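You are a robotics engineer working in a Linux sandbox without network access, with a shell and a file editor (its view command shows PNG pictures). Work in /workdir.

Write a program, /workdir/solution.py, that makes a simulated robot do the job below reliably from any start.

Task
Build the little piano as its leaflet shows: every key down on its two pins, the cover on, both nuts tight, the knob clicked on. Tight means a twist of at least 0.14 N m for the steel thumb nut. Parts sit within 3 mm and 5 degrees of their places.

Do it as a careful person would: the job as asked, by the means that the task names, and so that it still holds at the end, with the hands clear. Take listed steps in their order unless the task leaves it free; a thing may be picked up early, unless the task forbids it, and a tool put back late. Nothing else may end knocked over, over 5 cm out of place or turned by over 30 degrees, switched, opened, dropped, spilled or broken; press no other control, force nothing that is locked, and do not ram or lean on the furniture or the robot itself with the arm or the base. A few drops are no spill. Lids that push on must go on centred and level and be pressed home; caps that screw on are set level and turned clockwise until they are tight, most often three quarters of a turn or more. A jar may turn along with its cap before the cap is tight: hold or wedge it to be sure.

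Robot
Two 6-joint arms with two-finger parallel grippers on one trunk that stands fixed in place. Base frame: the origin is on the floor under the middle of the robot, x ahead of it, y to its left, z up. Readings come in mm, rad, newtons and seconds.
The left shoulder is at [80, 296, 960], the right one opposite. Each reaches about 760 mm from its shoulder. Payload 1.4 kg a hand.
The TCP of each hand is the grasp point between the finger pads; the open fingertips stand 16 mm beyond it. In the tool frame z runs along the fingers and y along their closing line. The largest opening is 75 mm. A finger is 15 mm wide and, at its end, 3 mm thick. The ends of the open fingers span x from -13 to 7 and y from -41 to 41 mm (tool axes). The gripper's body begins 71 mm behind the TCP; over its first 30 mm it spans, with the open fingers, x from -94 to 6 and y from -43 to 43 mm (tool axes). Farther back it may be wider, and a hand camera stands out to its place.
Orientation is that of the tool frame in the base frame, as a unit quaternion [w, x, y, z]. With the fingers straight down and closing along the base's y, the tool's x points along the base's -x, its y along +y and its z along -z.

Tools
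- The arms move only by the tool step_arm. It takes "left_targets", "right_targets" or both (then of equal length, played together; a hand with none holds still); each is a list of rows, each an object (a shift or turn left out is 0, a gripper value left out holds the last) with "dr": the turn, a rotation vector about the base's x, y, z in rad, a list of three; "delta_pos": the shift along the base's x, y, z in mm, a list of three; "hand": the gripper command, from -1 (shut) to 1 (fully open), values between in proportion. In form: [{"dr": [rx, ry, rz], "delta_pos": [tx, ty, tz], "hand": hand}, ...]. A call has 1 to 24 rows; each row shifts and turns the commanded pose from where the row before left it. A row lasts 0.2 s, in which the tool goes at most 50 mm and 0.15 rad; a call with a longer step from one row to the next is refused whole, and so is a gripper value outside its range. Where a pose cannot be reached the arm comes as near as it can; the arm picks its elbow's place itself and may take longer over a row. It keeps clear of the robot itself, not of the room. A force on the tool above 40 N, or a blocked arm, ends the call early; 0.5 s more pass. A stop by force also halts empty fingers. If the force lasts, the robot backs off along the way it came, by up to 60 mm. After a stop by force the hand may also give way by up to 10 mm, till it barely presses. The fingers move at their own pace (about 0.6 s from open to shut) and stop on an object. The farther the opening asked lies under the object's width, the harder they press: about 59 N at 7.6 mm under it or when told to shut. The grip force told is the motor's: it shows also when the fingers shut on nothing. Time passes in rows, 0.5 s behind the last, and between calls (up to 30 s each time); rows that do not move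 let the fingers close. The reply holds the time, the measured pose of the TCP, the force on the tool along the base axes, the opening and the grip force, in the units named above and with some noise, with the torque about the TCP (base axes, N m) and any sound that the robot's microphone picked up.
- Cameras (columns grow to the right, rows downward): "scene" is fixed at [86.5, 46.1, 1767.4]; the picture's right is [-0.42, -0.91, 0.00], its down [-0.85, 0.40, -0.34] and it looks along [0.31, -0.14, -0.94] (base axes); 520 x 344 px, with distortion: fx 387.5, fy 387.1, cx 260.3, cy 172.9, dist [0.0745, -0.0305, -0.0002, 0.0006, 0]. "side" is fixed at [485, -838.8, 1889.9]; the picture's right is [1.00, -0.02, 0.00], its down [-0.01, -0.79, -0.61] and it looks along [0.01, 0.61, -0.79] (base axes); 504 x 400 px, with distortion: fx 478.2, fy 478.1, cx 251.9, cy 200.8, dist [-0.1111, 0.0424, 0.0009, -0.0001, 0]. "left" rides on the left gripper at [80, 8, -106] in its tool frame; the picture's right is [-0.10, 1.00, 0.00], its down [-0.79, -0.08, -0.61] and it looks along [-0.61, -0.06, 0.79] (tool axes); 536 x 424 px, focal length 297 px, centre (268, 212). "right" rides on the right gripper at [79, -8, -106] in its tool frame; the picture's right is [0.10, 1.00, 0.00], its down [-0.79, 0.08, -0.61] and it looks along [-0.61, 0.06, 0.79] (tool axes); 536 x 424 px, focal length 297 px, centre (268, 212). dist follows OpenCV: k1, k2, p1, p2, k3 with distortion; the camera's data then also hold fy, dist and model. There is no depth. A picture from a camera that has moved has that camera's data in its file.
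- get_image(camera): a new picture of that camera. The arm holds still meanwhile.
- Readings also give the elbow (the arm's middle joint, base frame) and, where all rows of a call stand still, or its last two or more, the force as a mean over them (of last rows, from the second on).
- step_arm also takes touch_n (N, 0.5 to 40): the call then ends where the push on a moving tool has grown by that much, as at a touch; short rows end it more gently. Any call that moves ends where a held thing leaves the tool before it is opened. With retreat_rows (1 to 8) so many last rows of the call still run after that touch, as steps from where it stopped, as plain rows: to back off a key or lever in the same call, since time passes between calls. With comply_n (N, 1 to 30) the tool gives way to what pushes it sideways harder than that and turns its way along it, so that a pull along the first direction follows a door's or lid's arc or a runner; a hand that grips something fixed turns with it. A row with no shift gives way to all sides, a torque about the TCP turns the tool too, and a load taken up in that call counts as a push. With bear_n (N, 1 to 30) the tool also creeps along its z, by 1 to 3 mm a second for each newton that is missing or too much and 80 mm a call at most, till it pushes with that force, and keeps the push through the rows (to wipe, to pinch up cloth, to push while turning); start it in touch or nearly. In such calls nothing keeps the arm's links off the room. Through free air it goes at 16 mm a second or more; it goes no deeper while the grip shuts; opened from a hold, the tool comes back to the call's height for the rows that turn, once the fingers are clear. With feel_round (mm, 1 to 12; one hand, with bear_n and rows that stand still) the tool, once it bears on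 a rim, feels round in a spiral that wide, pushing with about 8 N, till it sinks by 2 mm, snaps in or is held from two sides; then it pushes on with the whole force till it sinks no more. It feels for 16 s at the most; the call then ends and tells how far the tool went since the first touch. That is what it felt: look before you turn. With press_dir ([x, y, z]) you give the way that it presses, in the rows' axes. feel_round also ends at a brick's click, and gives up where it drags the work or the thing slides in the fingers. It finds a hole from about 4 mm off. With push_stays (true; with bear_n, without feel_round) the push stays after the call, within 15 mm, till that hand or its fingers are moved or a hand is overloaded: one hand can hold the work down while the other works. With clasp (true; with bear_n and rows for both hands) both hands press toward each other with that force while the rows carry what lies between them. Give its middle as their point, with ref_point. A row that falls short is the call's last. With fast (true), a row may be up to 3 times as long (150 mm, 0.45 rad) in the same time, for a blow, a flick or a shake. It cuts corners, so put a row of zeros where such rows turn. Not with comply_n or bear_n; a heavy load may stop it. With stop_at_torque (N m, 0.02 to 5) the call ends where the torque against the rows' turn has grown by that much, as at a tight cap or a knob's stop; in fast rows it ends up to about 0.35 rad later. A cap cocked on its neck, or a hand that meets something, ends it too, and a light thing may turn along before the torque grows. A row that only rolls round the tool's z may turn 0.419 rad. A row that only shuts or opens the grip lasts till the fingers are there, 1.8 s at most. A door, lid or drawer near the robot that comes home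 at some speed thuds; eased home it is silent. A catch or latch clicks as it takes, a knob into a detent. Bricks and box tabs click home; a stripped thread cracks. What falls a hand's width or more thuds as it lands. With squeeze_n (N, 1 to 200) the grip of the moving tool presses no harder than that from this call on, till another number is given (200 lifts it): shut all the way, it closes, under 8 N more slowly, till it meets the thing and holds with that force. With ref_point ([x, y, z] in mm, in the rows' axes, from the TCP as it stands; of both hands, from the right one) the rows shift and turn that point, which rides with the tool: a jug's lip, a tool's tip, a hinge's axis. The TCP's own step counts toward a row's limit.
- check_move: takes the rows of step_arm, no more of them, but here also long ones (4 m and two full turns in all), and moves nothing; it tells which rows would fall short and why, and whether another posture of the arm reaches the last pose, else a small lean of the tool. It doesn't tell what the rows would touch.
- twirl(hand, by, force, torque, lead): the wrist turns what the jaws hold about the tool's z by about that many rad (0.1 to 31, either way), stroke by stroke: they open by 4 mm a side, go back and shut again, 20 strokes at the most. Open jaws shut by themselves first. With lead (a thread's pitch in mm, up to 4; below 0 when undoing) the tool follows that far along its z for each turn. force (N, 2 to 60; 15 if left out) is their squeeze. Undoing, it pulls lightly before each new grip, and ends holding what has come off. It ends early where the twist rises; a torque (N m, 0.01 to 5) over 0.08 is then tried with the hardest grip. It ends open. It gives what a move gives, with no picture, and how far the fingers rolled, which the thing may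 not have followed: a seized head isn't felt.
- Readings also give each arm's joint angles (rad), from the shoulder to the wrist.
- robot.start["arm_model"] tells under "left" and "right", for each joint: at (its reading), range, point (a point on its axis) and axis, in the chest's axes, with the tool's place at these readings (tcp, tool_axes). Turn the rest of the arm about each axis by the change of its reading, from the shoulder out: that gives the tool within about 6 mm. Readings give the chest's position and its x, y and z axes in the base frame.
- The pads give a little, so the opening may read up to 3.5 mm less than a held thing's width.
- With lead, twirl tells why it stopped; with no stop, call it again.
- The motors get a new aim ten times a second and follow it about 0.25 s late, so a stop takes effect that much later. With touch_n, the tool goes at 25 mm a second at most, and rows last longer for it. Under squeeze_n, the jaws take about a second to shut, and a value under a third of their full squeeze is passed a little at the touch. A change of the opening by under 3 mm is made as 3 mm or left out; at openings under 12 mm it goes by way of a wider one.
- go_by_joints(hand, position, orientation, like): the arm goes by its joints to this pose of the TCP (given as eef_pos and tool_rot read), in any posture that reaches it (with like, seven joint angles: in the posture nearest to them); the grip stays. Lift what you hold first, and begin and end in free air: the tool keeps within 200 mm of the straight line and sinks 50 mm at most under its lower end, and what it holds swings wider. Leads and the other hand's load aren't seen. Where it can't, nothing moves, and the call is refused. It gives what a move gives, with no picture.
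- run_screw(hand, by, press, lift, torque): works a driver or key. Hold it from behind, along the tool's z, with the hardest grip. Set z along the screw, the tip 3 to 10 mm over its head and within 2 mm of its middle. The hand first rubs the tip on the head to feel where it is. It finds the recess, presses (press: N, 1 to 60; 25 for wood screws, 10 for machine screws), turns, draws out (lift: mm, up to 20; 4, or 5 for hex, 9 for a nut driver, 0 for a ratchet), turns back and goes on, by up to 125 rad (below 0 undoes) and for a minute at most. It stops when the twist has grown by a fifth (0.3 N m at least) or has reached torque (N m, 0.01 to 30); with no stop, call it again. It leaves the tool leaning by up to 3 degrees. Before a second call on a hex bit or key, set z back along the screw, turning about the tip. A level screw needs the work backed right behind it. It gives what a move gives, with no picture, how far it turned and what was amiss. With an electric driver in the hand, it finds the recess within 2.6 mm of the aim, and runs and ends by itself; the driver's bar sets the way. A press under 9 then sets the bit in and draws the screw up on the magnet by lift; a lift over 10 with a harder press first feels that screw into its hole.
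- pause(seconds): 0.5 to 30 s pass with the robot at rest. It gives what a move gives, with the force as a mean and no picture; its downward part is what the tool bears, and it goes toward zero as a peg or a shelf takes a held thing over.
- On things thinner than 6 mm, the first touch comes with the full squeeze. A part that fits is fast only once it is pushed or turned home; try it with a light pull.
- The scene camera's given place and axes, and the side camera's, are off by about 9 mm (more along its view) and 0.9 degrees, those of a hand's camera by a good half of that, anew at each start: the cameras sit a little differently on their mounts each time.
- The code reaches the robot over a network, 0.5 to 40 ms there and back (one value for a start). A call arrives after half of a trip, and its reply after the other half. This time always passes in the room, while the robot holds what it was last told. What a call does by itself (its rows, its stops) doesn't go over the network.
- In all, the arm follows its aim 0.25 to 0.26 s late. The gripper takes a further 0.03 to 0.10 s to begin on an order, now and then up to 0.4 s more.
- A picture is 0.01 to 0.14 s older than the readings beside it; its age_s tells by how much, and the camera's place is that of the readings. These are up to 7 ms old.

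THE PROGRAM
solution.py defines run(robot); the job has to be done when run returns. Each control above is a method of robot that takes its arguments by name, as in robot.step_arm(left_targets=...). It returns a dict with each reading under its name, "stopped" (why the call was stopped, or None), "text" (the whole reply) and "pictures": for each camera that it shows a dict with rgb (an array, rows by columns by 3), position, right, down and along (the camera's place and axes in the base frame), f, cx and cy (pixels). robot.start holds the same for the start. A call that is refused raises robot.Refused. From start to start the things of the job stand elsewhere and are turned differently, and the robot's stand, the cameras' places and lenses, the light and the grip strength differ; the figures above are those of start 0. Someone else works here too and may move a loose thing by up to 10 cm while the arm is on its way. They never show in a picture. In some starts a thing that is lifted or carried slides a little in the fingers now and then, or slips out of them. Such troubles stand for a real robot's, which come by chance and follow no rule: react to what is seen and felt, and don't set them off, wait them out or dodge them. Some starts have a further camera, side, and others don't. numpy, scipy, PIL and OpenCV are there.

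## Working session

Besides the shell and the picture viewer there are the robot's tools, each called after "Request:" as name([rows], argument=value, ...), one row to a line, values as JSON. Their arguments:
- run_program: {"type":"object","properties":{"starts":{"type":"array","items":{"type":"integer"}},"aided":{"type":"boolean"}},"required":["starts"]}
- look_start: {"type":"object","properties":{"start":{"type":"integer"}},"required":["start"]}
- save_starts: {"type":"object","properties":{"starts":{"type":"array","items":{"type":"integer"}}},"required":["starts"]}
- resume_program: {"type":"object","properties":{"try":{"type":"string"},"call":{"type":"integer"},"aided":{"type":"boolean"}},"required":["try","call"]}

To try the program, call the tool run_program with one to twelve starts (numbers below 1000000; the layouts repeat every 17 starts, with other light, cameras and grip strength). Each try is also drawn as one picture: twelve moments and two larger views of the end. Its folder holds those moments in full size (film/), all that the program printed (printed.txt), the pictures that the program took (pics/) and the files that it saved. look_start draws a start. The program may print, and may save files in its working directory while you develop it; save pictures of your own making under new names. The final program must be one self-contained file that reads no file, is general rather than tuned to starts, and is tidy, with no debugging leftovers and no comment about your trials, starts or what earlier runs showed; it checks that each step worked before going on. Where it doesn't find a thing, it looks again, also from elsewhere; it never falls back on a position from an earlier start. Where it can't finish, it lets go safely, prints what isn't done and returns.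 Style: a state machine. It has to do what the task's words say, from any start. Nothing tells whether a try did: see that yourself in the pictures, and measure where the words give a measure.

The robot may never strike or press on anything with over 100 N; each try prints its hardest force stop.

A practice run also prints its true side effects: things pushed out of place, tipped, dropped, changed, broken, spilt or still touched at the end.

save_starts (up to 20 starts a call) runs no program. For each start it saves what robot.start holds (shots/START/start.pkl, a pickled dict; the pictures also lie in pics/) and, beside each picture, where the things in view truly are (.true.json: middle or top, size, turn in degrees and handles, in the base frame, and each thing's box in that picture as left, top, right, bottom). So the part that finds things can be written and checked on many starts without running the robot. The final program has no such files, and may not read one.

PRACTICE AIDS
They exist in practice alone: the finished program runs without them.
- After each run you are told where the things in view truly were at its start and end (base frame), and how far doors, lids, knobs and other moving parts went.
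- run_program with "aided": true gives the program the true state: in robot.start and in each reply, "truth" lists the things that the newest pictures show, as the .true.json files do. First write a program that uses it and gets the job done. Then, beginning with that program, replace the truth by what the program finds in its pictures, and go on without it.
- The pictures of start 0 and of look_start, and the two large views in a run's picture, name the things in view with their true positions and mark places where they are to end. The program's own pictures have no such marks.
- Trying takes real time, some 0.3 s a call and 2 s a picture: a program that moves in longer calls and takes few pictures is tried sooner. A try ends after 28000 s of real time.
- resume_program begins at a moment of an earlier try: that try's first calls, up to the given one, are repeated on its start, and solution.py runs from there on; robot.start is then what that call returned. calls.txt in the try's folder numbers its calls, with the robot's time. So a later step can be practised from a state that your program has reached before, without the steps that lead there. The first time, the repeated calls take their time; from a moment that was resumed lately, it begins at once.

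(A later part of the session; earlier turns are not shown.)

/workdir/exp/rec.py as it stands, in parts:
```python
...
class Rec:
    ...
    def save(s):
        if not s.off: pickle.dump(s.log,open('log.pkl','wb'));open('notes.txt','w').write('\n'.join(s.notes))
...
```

View /workdir/runs/021_start51/film.png

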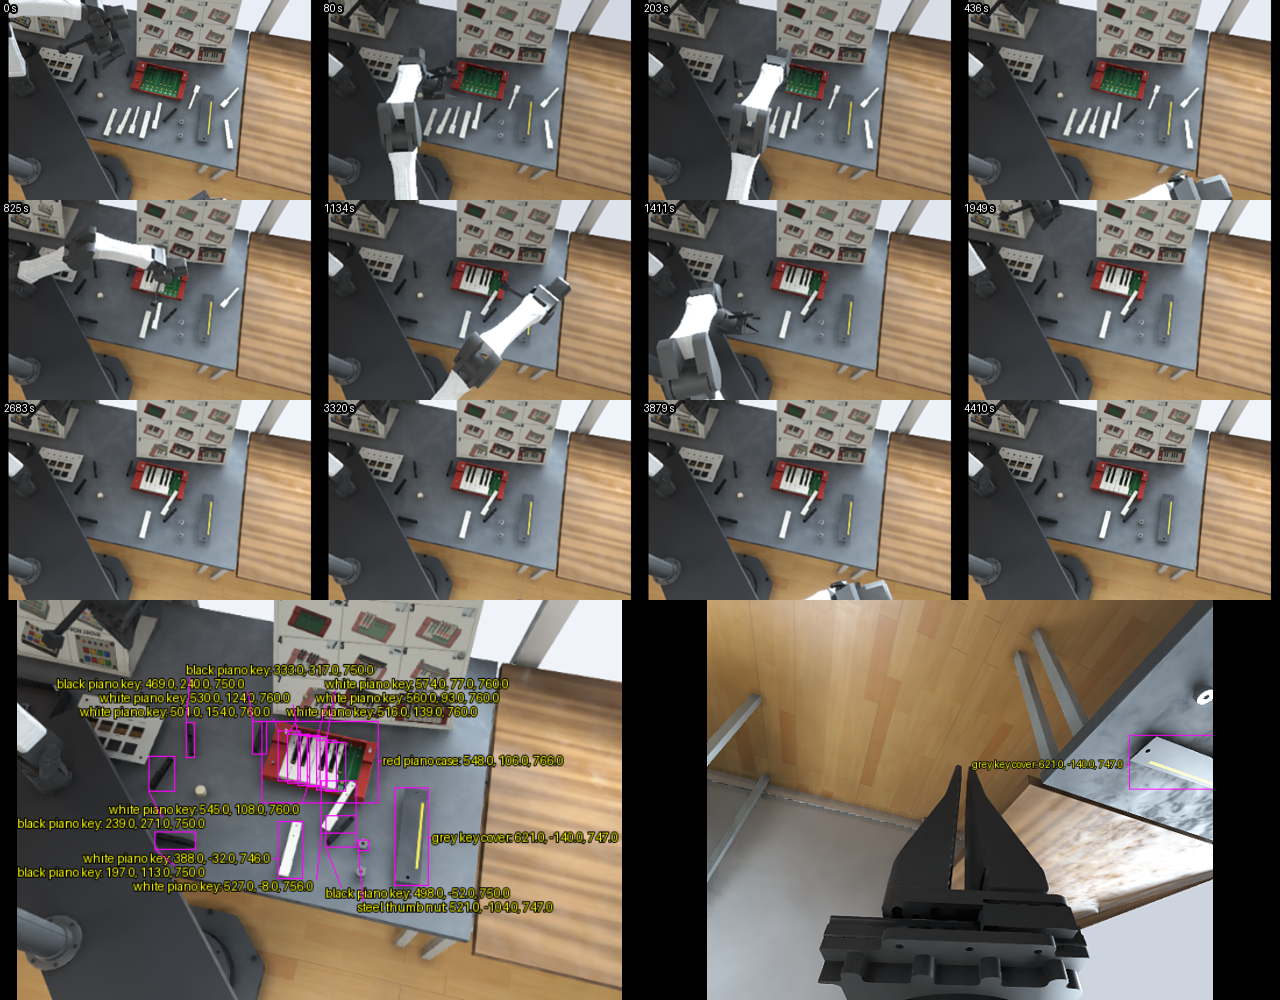

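```bash
cd /workdir && cat src/c_vision.py; python - <<'EOF'
from PIL import Image
a=[Image.open(f'/workdir/runs/021_start52/pics/{n}.png').convert('RGB') for n in ('004_scene','005_side')]
W=sum(i.width for i in a);H=max(i.height for i in a)
o=Image.new('RGB',(W,H));x=0
for i in a:o.paste(i,(x,0));x+=i.width
o.resize((W*3//2,H*3//2),Image.LANCZOS).save('/workdir/v/a.png')
EOF
```

```text
# --------------------------------------------------------------------------
# Seeing: shapes are laid over a picture and moved till their edges fit it
# --------------------------------------------------------------------------
Fit = namedtuple("Fit", "pose root target support holes seen")
DIRECTIONS = 16


def camera_pose(picture):
    axes = np.array([picture[key] for key in ("right", "down", "along")], float).T
    return pose(picture["position"], Rotation.from_matrix(axes).as_matrix())


def behind_boxes(points, eye, boxes, margin):
    """Which points the boxes, grown by the margin, hide from the eye."""
    if not len(boxes):
        return np.zeros(len(points), bool)
    ray = (eye - points)[:, None]
    ray = np.where(np.abs(ray) < 1e-9, 1e-9, ray)
    a = (boxes[:, 0] - margin - points[:, None]) / ray
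    b = (boxes[:, 1] + margin - points[:, None]) / ray
    enter, leave = np.minimum(a, b).max(2), np.maximum(a, b).min(2)
    return ((leave > np.maximum(enter, 0)) & (enter < 1)).any(1)


class Lens:
    """A pinhole camera and the pixels that its gripper leaves free."""

    def __init__(self, picture):
        self.focal = picture["f"]
        self.centre = np.array([picture["cx"], picture["cy"]]) - 0.5
        self.free = np.zeros(picture["rgb"].shape[:2], np.uint8)
        self.free[4:-4, 4:-4] = 1

    def project(self, points):
        return points[..., :2] / np.maximum(points[..., 2:], 1.0) * self.focal + self.centre

    def pixels(self, uv):
        height, width = self.free.shape
        uv = (uv + 0.5).astype(int)
        return np.clip(uv[..., 1], 0, height - 1), np.clip(uv[..., 0], 0, width - 1)

    def shows(self, points):
        return self.free[self.pixels(self.project(points))] > 0

    def mask_gripper(self, mount, width, margin=2, fingers=True):
        outlines = [np.array([(7, y, z) for y, z in ((-90, -59), (90, -59), (90, -120), (-90, -120))])]
        outlines += finger_outlines(width) if fingers else []
        mask = np.zeros_like(self.free)
        for outline in outlines:
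            uv = self.project(carry(inv(mount), outline))
            cv2.fillPoly(mask, [np.round(uv).astype(np.int32)], 1)
        disc = cv2.getStructuringElement(cv2.MORPH_ELLIPSE, (2 * margin + 1,) * 2)
        self.free = self.free & (1 - cv2.dilate(mask, disc))


class View(Lens):
    """A picture, freed of distortion, with its edge maps and tints."""

    def __init__(self, picture):
        super().__init__(picture)
        rgb = picture["rgb"]
        if picture.get("dist") is not None:
            matrix = np.diag([self.focal, self.focal, 1.0])
            matrix[:2, 2] = self.centre
            given = matrix.copy()
            given[1, 1] = picture.get("fy", self.focal)
            source = cv2.initUndistortRectifyMap(given, np.array(picture["dist"], float), None, matrix,
                                                 rgb.shape[1::-1], cv2.CV_32FC1)
            rgb = cv2.remap(rgb, *source, cv2.INTER_CUBIC)
            self.free = self.free & cv2.remap(self.free, *source, cv2.INTER_NEAREST)
        self.rgb = rgb.astype(np.float32)
        planes = [self.rgb.mean(2), self.rgb[..., 0] - self.rgb[..., 1]]
        self.planes = [cv2.GaussianBlur(plane, (0, 0), 0.6) for plane in planes]
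        self.faint = [2.5 + 0.02 * cv2.blur(planes[0], (5, 5)), np.full_like(planes[1], 5.0)]
        self.maps, self.tints = {}, None

    def edge_maps(self, reach):
        """For each contrast and direction, how strong an edge lies within reach of a pixel."""
        if reach not in self.maps:
            if reach:
                size = (2 * reach + 1,) * 2
                self.maps[reach] = np.array([cv2.blur(cv2.dilate(m, np.ones(size, np.uint8)), size)
                                             for m in self.edge_maps(0)])
            else:
                light, red = map(self.directed_edges, self.planes, self.faint)
                self.maps[0] = np.concatenate([light, np.maximum(light[:8], light[8:]), red])
        return self.maps[reach]

    @staticmethod
    def directed_edges(plane, faint):
        plane = cv2.GaussianBlur(plane, (0, 0), 0.6)
        size, angle = cv2.cartToPolar(*(cv2.Sobel(plane, -1, *d, scale=1 / 8) for d in ((1, 0), (0, 1))))
        strength = (255 * size ** 2 / (size ** 2 + faint ** 2)).astype(np.uint8)
        angle = (angle * (256 / (2 * math.pi))).astype(np.int32).astype(np.uint8)
        return np.array([strength * (angle - np.uint8((16 * k - 13) % 256) < 26)
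                         for k in range(DIRECTIONS)])

    def edge_strength(self, reach, uv, normal, contrast):
        k = np.round(np.arctan2(normal[..., 1], normal[..., 0]) * DIRECTIONS / (2 * math.pi)).astype(int)
        layer = np.choose(contrast, [k % 16, (k + 8) % 16, 16 + k % 8, 24 + k % 16])
        return self.edge_maps(reach)[(layer, *self.pixels(uv))] / 255

    def nearest_edges(self, uv, normal, contrast, reach):
        """Along each normal: the distance to the best edge within reach, and its strength."""
        steps = np.arange(-reach - 1, reach + 1.01, 0.25)
        grid = (uv[:, None, None] + steps[:, None, None] * normal[:, None, None]
                + np.array([-1, 0, 1])[:, None] * (normal[:, ::-1] * (1, -1))[:, None, None])
        grid = grid.reshape(len(uv), -1, 2).astype(np.float32)
        light, red = (cv2.remap(plane, grid, None, cv2.INTER_CUBIC).reshape(len(uv), -1, 3).mean(2)
                      for plane in self.planes)
        profile = np.where(contrast[:, None] == RED, red, light)
        slope = (profile[:, 6:] - profile[:, :-6]) / 1.5
        slope = np.choose(contrast[:, None], [slope, -slope, np.abs(slope), slope])
        a, b, c, steps = slope[:, :-2], slope[:, 1:-1], slope[:, 2:], steps[4:-4]
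        peaks = np.where((b >= a) & (b > c), np.maximum(b, 0), 0)
        best = np.arange(len(uv)), (peaks / (1 + (steps / (0.6 * reach)) ** 2)).argmax(1)
        between = 0.5 * (a - c)[best] / np.minimum((a - 2 * b + c)[best], -1e-6)
        faint = np.where(contrast == RED, *(f[self.pixels(uv)] for f in self.faint[::-1]))
        strength = peaks[best] ** 2 / (peaks[best] ** 2 + faint ** 2)
        return steps[best[1]] + 0.25 * np.clip(between, -1, 1), strength

    def tint(self, name):
        if self.tints is None:
            r, g, b = cv2.split(cv2.GaussianBlur(self.rgb, (0, 0), 0.8) + 5)
            light = (r + g + b) / 3
            small = np.where(self.free, light, np.median(light[self.free > 0]))[::4, ::4]
            around = cv2.medianBlur(np.clip(small, 1, 255).astype(np.uint8), 31)
            around = cv2.resize(around, light.shape[::-1])
            self.tints = {"light": (light > 1.15 * around) & (np.abs(r - b) < 0.25 * light),
                          "shade": light < 0.92 * around,
                          "spot": light < 0.8 * cv2.medianBlur(np.clip(light, 0, 255).astype(np.uint8), 15),
                          "steel": light > 0.62 * around, "wood": r > 1.22 * b,
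                          "cream": (light > 1.1 * around) & (r > 1.04 * b) & (r < 1.6 * b),
                          "yellow": (np.minimum(r, g) > 1.3 * b) & (light > around),
                          "pale": cv2.blur(light, (7, 7)) > 0.85 * np.median(small),
                          "red": r > 1.35 * g, "green": g > 1.15 * r}
        return self.tints[name]

    def trace(self, samples, poses):
        """Where the samples lie for one or many poses in the camera frame."""
        rotation = np.swapaxes(poses[..., :3, :3], -1, -2)
        points = samples[:, :3] @ rotation + poses[..., None, :3, 3]
        tangents, facing, backing = (samples[:, k:k + 3] @ rotation for k in (3, 6, 9))
        to_eye = -unit(points)
        shown = ((facing * to_eye).sum(-1) >= 0.1 * samples[:, 6:9].any(1)) & ((backing * to_eye).sum(-1) <= 0)
        outward = np.cross(tangents, to_eye)
        shown &= (outward ** 2).sum(-1) > 0.04
        points = points + samples[:, 12:13] * unit(outward)
        return points, -unit(outward[..., :2]), shown

    def visible(self, shape, at, others):
        """The samples that show at this pose, and their share of those that might."""
        points, _, shown = self.trace(shape.samples, at)
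        if shape.turns:
            shown &= ~behind_boxes(carry(inv(at), points), inv(at)[:3, 3], shape.boxes, -0.7)
        possible = shown.sum()
        shown &= self.shows(points)
        for other, place in others:
            shown[shown] = ~behind_boxes(carry(inv(place), points[shown]), inv(place)[:3, 3], other.boxes, 0.7)
        return shape.samples[shown], shown.sum() / max(possible, 1)

    def linearise(self, samples, at):
        """Pixels, their normals and how the pixels move with a twist of the shape."""
        points, normal, _ = self.trace(samples, at)
        lens = np.zeros((len(points), 2, 3))
        lens[:, 0, 0] = lens[:, 1, 1] = 1
        lens[:, :, 2] = -points[:, :2] / points[:, 2:]
        shift = (self.focal / points[:, 2, None, None] * lens) @ at[:3, :3]
        motion = np.concatenate([shift, np.cross(samples[:, None, :3], shift)], 2)
        return self.project(points), normal, motion, self.focal / points[:, 2]

    def search(self, shape, guess, spread, others):
        """The pose within the spread (a twist covariance) whose edges meet most in the picture."""
        rng, root = np.random.default_rng(0), np.linalg.cholesky(spread + 1e-12 * np.eye(6))
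        cloud, best, jitter = None, np.zeros(6), None
        for reach in (12, 6, 3, 1):
            samples, _ = self.visible(shape, guess @ twist_pose(root @ best), others)
            if len(samples) < 8:
                break
            samples = samples[::1 + len(samples) // 160]
            uv, normal, motion, _ = self.linearise(samples, guess @ twist_pose(root @ best))
            motion = motion @ root
            stiffness = np.einsum("nik,nil->kl", motion, motion) / len(uv)
            if cloud is None and reach > 1 and np.trace(stiffness) < 2 * reach ** 2:
                continue
            for _ in range(2):
                noise = rng.standard_normal((1000, 6))
                cloud = noise if cloud is None else np.repeat(cloud, 25, 0) + noise @ jitter.T
                moved = uv + np.einsum("nik,mk->mni", motion, cloud - best, optimize=True)
                score = self.edge_strength(reach, moved, normal, samples[:, 13].astype(int)).mean(1)
                cloud = cloud[np.argsort(0.004 * (cloud ** 2).sum(1) - score)[:40]]
                jitter = np.linalg.cholesky(np.linalg.inv(4 * np.eye(6) + 3 * stiffness / reach ** 2))
            best = cloud[0]
        return guess @ twist_pose(root @ best)

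    def fit(self, shape, guess, spread, others=()):
        """Fits a shape near its guessed pose; None if too little of it shows.

        The picture holds the twist d away from the fitted pose to root @ d = target.
        """
        at, prior = self.search(shape, guess, spread, others), np.linalg.inv(spread + 1e-12 * np.eye(6))
        for step, reach in enumerate((3.5, 2.5, 2.0, 2.0)):
            if step % 2 == 0:
                samples, seen = self.visible(shape, at, others)
            if len(samples) < 8:
                return None
            uv, normal, motion, scale = self.linearise(samples, at)
            gap, strength = self.nearest_edges(uv, normal, samples[:, 13].astype(int), reach)
            rows = np.einsum("ni,nik->nk", normal, motion)
            offset, twist = pose_twist(inv(guess) @ at), np.zeros(6)
            for _ in range(4):
                miss = gap - rows @ twist
                weight = strength / (1 + (miss / (0.25 * reach)) ** 2) / (0.4 ** 2 + (0.2 * scale) ** 2)
                information = rows.T @ (weight[:, None] * rows)
                twist = np.linalg.solve(information + prior, rows.T @ (weight * gap) - prior @ offset)
            at = at @ twist_pose(twist)
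        miss = gap - rows @ twist
        basis, root = np.linalg.qr(np.sqrt(weight)[:, None] * rows)
        support = strength / (1 + (miss / (0.7 + 0.25 * scale)) ** 4)
        holes = support[np.isin(samples[:, 14], shape.holes)]
        return Fit(at, root, basis.T @ (np.sqrt(weight) * miss), support.mean(),
                   holes.mean() if len(holes) > 4 else 0.5, seen)

    def propose(self, shape, camera, spots, reach=3, allowed=None):
        """Scores the shape lying flat with its first tinted point at each spot, any way round."""
        (tint, anchor), to_camera = shape.tints[0], inv(camera)
        points = carry(to_camera, np.c_[spots, np.full(len(spots), TABLE + anchor[2])])
        spots = spots[self.shows(points) & self.tint(tint)[self.pixels(self.project(points))]]
        turns = turn(2, np.arange(0, 360, 4 if shape.turns else 360) * DEG)
        rotation = np.tile(turns, (len(spots), 1, 1))
        places = np.repeat(np.c_[spots, np.full(len(spots), TABLE + anchor[2])], len(turns), 0)
        places = places - rotation @ np.array(anchor, float)
        faults = np.zeros(len(places), int)
        for tint, point in shape.tints[1:]:
            points = carry(to_camera, places + rotation @ np.array(point, float))
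            faults += ~self.tint(tint)[self.pixels(self.project(points))] & self.shows(points)
            keep = faults <= 2 * (shape is CASE)
            rotation, places, faults = rotation[keep], places[keep], faults[keep]
        poses = pose(places, rotation)
        poses = poses[allowed(poses)] if allowed else poses
        for count, samples in ((1500, shape.samples[::1 + len(shape.samples) // 40]), (300, shape.samples)):
            scores = [np.zeros(0)]
            for first in range(0, len(poses), 2000):
                points, normal, shown = self.trace(samples, to_camera @ poses[first:first + 2000])
                seen = shown & self.shows(points)
                strength = self.edge_strength(reach, self.project(points), normal, samples[:, 13].astype(int))
                scores.append((strength * seen).sum(1) / (0.7 * seen.sum(1) + 0.3 * shown.sum(1) + 1))
            scores = np.concatenate(scores)
            order = np.argsort(-scores)[:count]
            poses, scores = poses[order], scores[order]
        return poses, scores

    def locate(self, shape, camera, spots, load=(), facing=None):
        """The pose of one large thing that bears a load of parts, or that faces a point; or None."""
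        def faces(poses):
            local = inv(poses) @ np.r_[facing, 1]
            return (np.abs(local[:, 0]) < 300) & (local[:, 1] < -40) & (inv(poses)[:, 1, 3] < -300)

        poses, _ = self.propose(shape, camera, spots, 2, None if facing is None else faces)
        spread = spread_of((8, 8, 5), (0.01, 0.01, 0.06))
        fits = [self.fit(shape, at, spread, [(part, at @ seat) for part, seat in load])
                for at in inv(camera) @ poses[:48:4]]
        fit = max((f for f in fits if f), key=lambda f: f.support * min(f.seen + 0.3, 1), default=None)
        if fit and fit.support > 0.45:
            at = camera @ fit.pose
            return flat_pose(*at[:2, 3], TABLE, yaw_of(at))
        return None

    def candidates(self, shapes, camera, spread, others, tries):
        """Fits of the shapes lying on the table, the best first, with their poses there.

        spread is the camera's twist covariance in the base frame.
        """
        spots = table_spots(camera[:2, 3], 450, 3.0 if shapes[0].turns else 1.5)
        proposals = [(score, shape, at) for shape in shapes for at, score in zip(*self.propose(shape, camera, spots))]
        tried, found = [], []
        for score, shape, at in sorted(proposals, key=lambda p: -p[0]):
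            if score < 0.35 or len(tried) >= tries:
                break
            middle = carry(at, shape.middle)
            if any(shape is s and np.linalg.norm(middle - m) < 14 and at[:2, 0] @ x > 0.9 for s, m, x in tried):
                continue
            if any(covers(s, camera @ place, middle, 2) for s, place in others):
                continue
            tried.append((shape, middle, at[:2, 0]))
            to_part = adjoint(inv(at))
            doubt = to_part @ spread @ to_part.T + flat_spread(shape, 3, 3 * DEG)
            fit = self.fit(shape, inv(camera) @ at, doubt, others)
            if fit:
                found.append((shape, fit))
        return sorted(found, key=lambda f: -merit(f[1]))


def trust(fit):
    """The share of edges that were met; clear holes make up for faint edges."""
    return fit.support + 0.4 * max(fit.holes - max(fit.support, 0.6), 0)


def merit(fit):
    return fit.support + 0.15 * fit.holes + 0.1 * fit.seen


def table_spots(centre, reach, step):
    line = np.arange(-reach, reach, step)
    return np.stack(np.meshgrid(line, line), -1).reshape(-1, 2) + centre


def covers(shape, at, point, margin):
    local = carry(inv(at), point + UP)
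    low, high = shape.boxes[:, 0] - margin, shape.boxes[:, 1] + margin
    return ((local > low) & (local < high)).all(1).any()


def flat_spread(shape, shift, angle):
    """The twist covariance of a thing that slides and turns about its middle on the table."""
    about = adjoint(pose(shape.middle))
    return about @ spread_of((shift, shift, 0.2), (0.002, 0.002, angle * shape.turns + 1e-4)) @ about.T
```

View /workdir/v/a.png

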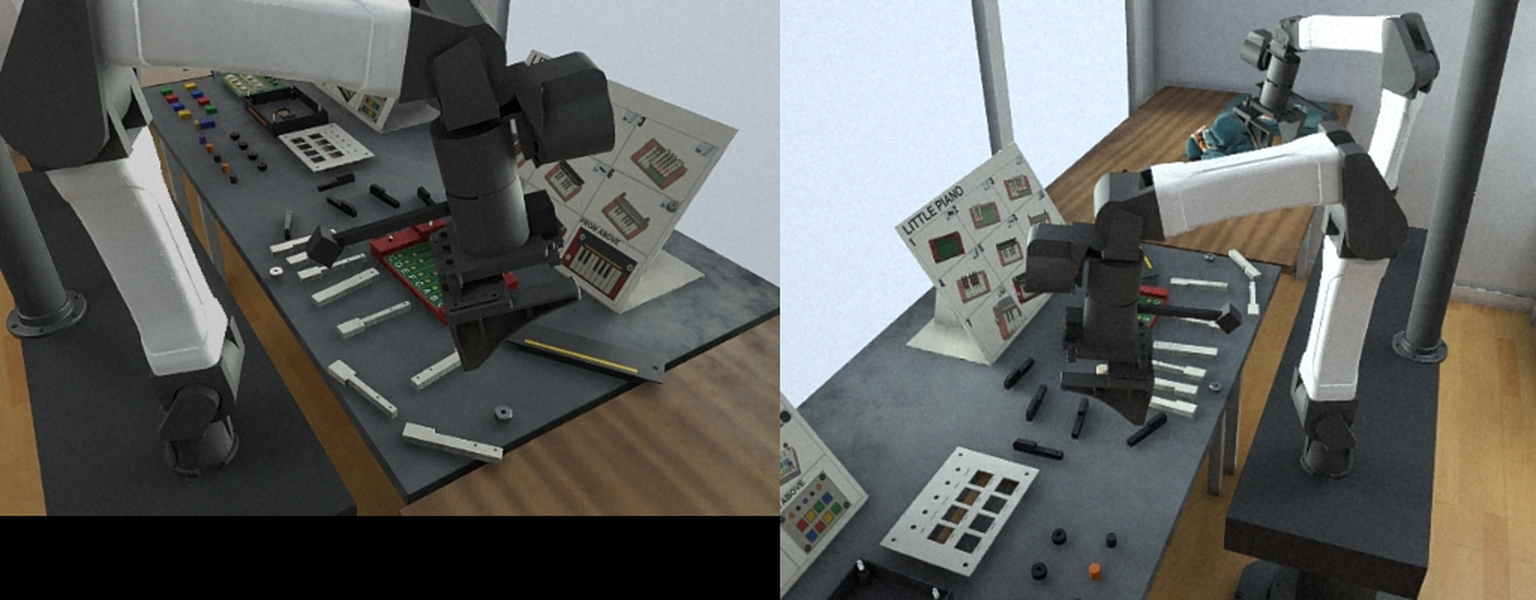

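```bash
cd /workdir && for s in 55 57 59 62; do echo == $s; grep -E "TROUBLE|wrench|screw|snap|measure|FERRY|FETCH|MOVE_CASE|STRAIGHT|stopped|survey|calib" runs/021_start$s/notes.txt | cut -c1-170 | awk '{k=$0; sub(/^\[[0-9]* [0-9]*s\]/,"",k); c[k]++; if(c[k]<3) print}' | head -48; done
```

```text
== 55
[20 49s] calibrated True left [-0.5 -0.   0.6 -0.1  0.9  0.7]
[42 92s] calibrated True right [-0.6  0.4  0.4  0.6  2.  -1.3]
[89 384s] survey True [] 17
[90 389s] FERRY black key [389. 179.] -39 L at [  0. -40.  20.] yaw 90 tilt 12 [544. 223.]
[130 432s] FERRY black key [357. 229.] -28 L at [ -0. -36.  19.] yaw 90 tilt 15 [228. 121.]
[178 481s] FERRY black key [241. 223.] -101 L at [  0. -36.  19.] yaw 90 tilt 15 [305.   8.]
[215 520s] MOVE_CASE [515.  85.] -49 to [375. 185.] -34 L at [-104.   86.   43.] yaw 90 tilt 12
[249 565s] FERRY cover [ 710. -221.] 176 R at [67.  0. 20.] yaw 180 tilt 35 [586.  12.]
[286 598s] FERRY cover [585.  12.] -128 R at [15. -0. 20.] yaw 180 tilt 35 [549.  76.]
[375 685s]   measure 0.93
[376 686s] FERRY nut [ 527. -133.] 0 R at [-4. -2. 18.] yaw 20 tilt 30 [478.  41.]
[532 954s]   stopped: step_arm stopped in row 16 (left hand): the torque grew by the amount asked; the commanded pose is now the measured one
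[546 973s]   wrench 0.26 idle 0.03 [-0.02, -0.05, 0.06, 0.16, 0.13, 0.16, 0.18, 0.21, 0.19, 0.24, 0.27, 0.25, 0.28, 0.35] 
[548 975s]   screw True 
[550 977s]   measure 1.8
[551 978s] FETCH nut [721. -41.] 0 R at [ 0. 11. 21.] yaw 112 tilt 57 [-61. -51.   0.]
[668 1178s] survey False ['nut'] 16
[669 1179s] TROUBLE CHOOSE 15 no nut was found
[782 1399s] survey False ['nut'] 16
[783 1400s] TROUBLE CHOOSE 15 no nut was found
[1360 2579s] survey True [] 17
[1364 2585s] TROUBLE MOUNT 15 the nut is not where it was
[1384 2621s] FERRY nut [-36. 443.] 0 L at [ 0.  2. 17.] yaw 84 tilt 15 [234. 245.]
[1387 2626s] TROUBLE FERRY 15 the nut is not where it was
== 57
[22 47s] calibrated True right [ 0.4  0.   0.2  1.7 -0.7  7.4]
[47 103s] calibrated True left [-0.3 -0.1 -0.4 -3.7 -1.9 -2.3]
[88 332s] survey True [] 17
[89 341s] FERRY white key C/F [334. -42.] -42 R at [ -3. -44.  19.] yaw 90 tilt 12 [330.  90.]
[143 398s] FERRY white key E/B [377. -58.] -43 R at [  3. -44.  19.] yaw 90 tilt 12 [297. -76.]
[146 403s] TROUBLE FERRY 13 the white key E/B is not where it was
[154 425s] survey True [] 17
[155 428s] FERRY white key D/G/A [ 453. -127.] -48 L at [ -3. -44.  20.] yaw 91 tilt 18 [555. 139.]
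[195 469s] FERRY white key D/G/A [ 473. -174.] -47 R at [  0. -44.  19.] yaw 90 tilt 12 [351. 127.]
[234 512s] FETCH top white key [ 523. -191.] 130 R at [-17.   7.  23.] yaw -121 tilt 20 [-69.  40.   0.]
[264 547s] FERRY top white key [ 517. -178.] 107 R at [  0. -40.  19.] yaw -90 tilt 12 [304. -84.]
[312 598s] FETCH white key E/B [ 386. -148.] -35 R at [   3. -110.   21.] yaw 55 tilt 0 [12. 43.  0.]
[343 632s] FERRY white key C/F [ 660. -156.] -66 R at [ -3. -47.  19.] yaw 90 tilt 35 [ 460. -187.]
[380 664s] FETCH cover [ 774. -175.] -133 R at [53. 21. 22.] yaw -151 tilt 51 [-74.  31.   0.]
[418 704s] FERRY white key D/G/A [ 526. -259.] 133 R at [  0. -40.  19.] yaw -90 tilt 12 [ 495. -223.]
[461 741s] FERRY white key E/B [ 577. -280.] -47 R at [  3. -44.  19.] yaw 90 tilt 12 [367. -20.]
[507 782s] FERRY cover [ 737. -148.] -156 R at [67.  0. 20.] yaw 180 tilt 35 [ 624. -195.]
[541 816s] FERRY cover [ 623. -196.] -147 R at [14.  0. 21.] yaw 180 tilt 24 [ 634. -189.]
[574 845s] FERRY cover [ 634. -189.] -141 R at [14.  0. 21.] yaw 180 tilt 24 [ 641. -204.]
[605 869s] FERRY cover [ 641. -203.] -153 R at [14.  0. 21.] yaw 180 tilt 24 [ 607. -202.]
[637 893s] FERRY cover [ 607. -203.] -137 R at [14.  0. 21.] yaw 180 tilt 24 [ 617. -204.]
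[672 920s] FERRY cover [ 617. -203.] -146 R at [14.  0. 21.] yaw 180 tilt 24 [ 641. -204.]
[701 942s] FERRY cover [ 641. -204.] -150 R at [14. -0. 21.] yaw 180 tilt 24 [ 635. -183.]
[717 954s]   stopped: step_arm stopped in row 6 (right hand): the held thing left the tool; the commanded pose is now the measured one
[718 955s] TROUBLE FERRY 13 the cover slipped out of the fingers
[724 965s] FERRY cover [ 635. -204.] -150 R at [14.  0. 21.] yaw 180 tilt 24 [ 627. -197.]
[759 994s] FERRY cover [ 627. -196.] -145 R at [14.  0. 21.] yaw 180 tilt 24 [ 622. -214.]
[795 1023s] FERRY cover [ 622. -215.] -152 R at [14. -0. 21.] yaw 180 tilt 24 [ 623. -183.]
[828 1051s] FERRY cover [ 623. -183.] -141 R at [14.  0. 21.] yaw 180 tilt 24 [ 613. -217.]
[868 1085s] FERRY cover [ 614. -217.] -137 R at [14.  0. 21.] yaw 180 tilt 24 [ 633. -197.]
[900 1112s] FERRY cover [ 633. -198.] -137 R at [14.  0. 21.] yaw 180 tilt 24 [ 650. -205.]
[933 1144s] FERRY cover [ 652. -205.] -175 R at [14.  0. 21.] yaw 180 tilt 24 [ 614. -224.]
[979 1187s] FETCH cover [ 614. -224.] -123 R at [-109.   -3.   24.] yaw 138 tilt 44 [-36. -27.   0.]
[983 1192s] TROUBLE FETCH 13 the cover is not where it was
[989 1201s] FERRY cover [ 614. -223.] -123 R at [14.  0. 21.] yaw 180 tilt 24 [ 605. -235.]
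[1023 1231s] FERRY cover [ 605. -236.] -125 R at [14. -0. 21.] yaw 180 tilt 24 [ 602. -237.]
[1057 1259s] FERRY cover [ 603. -237.] -129 R at [14.  0. 21.] yaw 180 tilt 24 [ 627. -202.]
[1091 1289s] FERRY cover [ 628. -203.] -141 R at [14.  0. 21.] yaw 180 tilt 24 [ 601. -236.]
[1123 1316s] TROUBLE CHOOSE 13 no move brings the cover to its seat
[1124 1317s] TROUBLE CHOOSE 13 no move brings the cover to its seat
== 59
[24 48s] calibrated True right [-1.1  0.4 -0.9  5.9  1.1  0.7]
[46 96s] calibrated True left [-1.2 -1.   0.3  1.5  1.4  1.9]
[130 468s] survey False ['black key', 'knob'] 13
[131 470s] FERRY white key C/F [ 348. -185.] -136 L at [ -3. -46.  20.] yaw 90 tilt 24 [ 334. -135.]
[224 559s] FERRY white key D/G/A [298. -32.] -39 L at [  0. -40.  19.] yaw -90 tilt 12 [285. -33.]
[366 705s] FERRY white key C/F [228.  32.] -47 R at [ -3. -40.  18.] yaw 90 tilt 15 [ 502. -227.]
[456 803s] FERRY white key D/G/A [ 446. -162.] -42 R at [  0. -44.  19.] yaw 90 tilt 12 [ 448. -188.]
[562 916s] FERRY white key D/G/A [ 585. -266.] -38 R at [  0. -44.  19.] yaw 90 tilt 12 [ 464. -204.]
[820 1340s] FERRY black key [339. 114.] -49 L at [  0. -40.  20.] yaw 90 tilt 12 [355.  79.]
[901 1453s] FERRY black key [525. 145.] 81 L at [ -0. -36.  20.] yaw -90 tilt 12 [363.  94.]
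[986 1562s] TROUBLE CHOOSE 10 no black key was found
[1000 1598s] survey True [] 17
[1001 1599s] FERRY black key [291. 235.] -33 L at [ -0. -40.  20.] yaw 90 tilt 12 [336.  41.]
[1086 1717s] FERRY black key [369. 320.] -104 L at [  0. -40.  20.] yaw 90 tilt 12 [337.  98.]
[1173 1820s] FERRY black key [194. 190.] 23 L at [  3. -40.  20.] yaw -90 tilt 15 [301.  82.]
[1259 1928s] MOVE_CASE [514. -16.] 134 to [434. -36.] 119 R at [97. 92. 43.] yaw -90 tilt 24
[1341 2237s]   measure 1.27
[1342 2238s] FERRY nut [ 705. -116.] 0 R at [-6. -2. 18.] yaw 16 tilt 45 [ 493. -204.]
[1488 2799s]   stopped: step_arm stopped in row 22 (right hand): the torque grew by the amount asked; the commanded pose is now the measured one
[1501 2838s]   wrench 0.25 idle 0.04 [-0.09, -0.02, -0.05, 0.1, 0.17, 0.17, 0.17, 0.16, 0.22, 0.27, 0.24, 0.27, 0.29, 0.31] 
[1503 2843s]   screw True 
[1505 2846s]   measure 0.79
[1506 2846s] FERRY nut [ 660. -198.] 0 R at [-4. -1. 18.] yaw 10 tilt 30 [316. -76.]
[1630 3292s]   stopped: step_arm stopped in row 11 (left hand): the torque grew by the amount asked; the commanded pose is now the measured one
[1644 3353s]   wrench 0.02 idle 0.06 [0.01, -0.04, 0.02, 0.11, -0.01, 0.06, 0.06, 0.05, 0.05, 0.06, 0.09, 0.07, 0.06, 0.05] 
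[1682 3562s]   stopped: step_arm stopped in row 14 (left hand): the torque grew by the amount asked; the commanded pose is now the measured one
[1693 3601s]   wrench 0.25 idle 0.04 [-0.05, 0.04, -0.03, 0.0, 0.03, 0.09, 0.19, 0.16, 0.24, 0.26, 0.28, 0.26, 0.29, 0.34] 
[1695 3607s]   screw True 
[1697 3609s]   measure 0.8
[1698 3611s] TROUBLE CHOOSE 16 the knob is out of reach
[1698 3611s] survey True [] 17
[1699 3614s] TROUBLE CHOOSE 16 the knob is out of reach
== 62
[22 47s] calibrated True left [-1.2 -0.6  1.  -4.1  0.9  0.9]
[44 93s] calibrated True right [-1.5  0.3 -0.4 -1.8  4.9 -2.1]
[147 483s] survey False ['black key'] 16
[148 486s] FERRY black key [356. 258.] -49 L at [  0. -40.  20.] yaw 90 tilt 12 [460. 268.]
[184 524s] FERRY knob [325. 355.] 0 L at [ 0.  0. 17.] yaw 12 tilt 0 [360. 371.]
[221 556s] MOVE_CASE [493.  95.] -45 to [353. 235.] -45 L at [-104.   86.   43.] yaw 90 tilt 12
[252 600s] FERRY nut [ 642. -139.] 0 R at [-6. -2. 18.] yaw 15 tilt 45 [424.  73.]
[288 639s] FETCH cover [737. -65.] -64 L at [-108.   27.   20.] yaw 132 tilt 57 [-80.  -9.   0.]
[293 646s] TROUBLE FETCH 13 the cover is not where it was
[347 760s] survey True [] 17
[348 761s] FETCH cover [737. -66.] -64 L at [-108.   27.   20.] yaw 132 tilt 57 [-80.  -9.   0.]
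[353 769s] TROUBLE FETCH 13 the cover is not where it was
[363 786s] survey True [] 17
[364 787s] FETCH cover [736. -66.] -64 L at [-86.  -7.  20.] yaw 129 tilt 51 [-80.   0.   0.]
[413 841s] FETCH cover [735. -66.] -63 R at [ -6. -14.  20.] yaw 172 tilt 57 [-75. -27.   0.]
[455 886s] FERRY cover [670. -87.] -48 L at [-101.   -0.   20.] yaw -0 tilt 45 [534.  47.]
[553 983s]   measure 0.96
[664 1266s]   stopped: step_arm stopped in row 19 (left hand): the torque grew by the amount asked; the commanded pose is now the measured one
[678 1286s]   wrench 0.24 idle 0.04 [-0.02, -0.03, 0.1, 0.2, 0.13, 0.11, 0.18, 0.18, 0.2, 0.22, 0.22, 0.33, 0.27, 0.26] 
[680 1288s]   screw True 
[682 1290s]   measure 3.21
[682 1290s] TROUBLE TIGHTEN 14 the nut does not get tight on the cover
```

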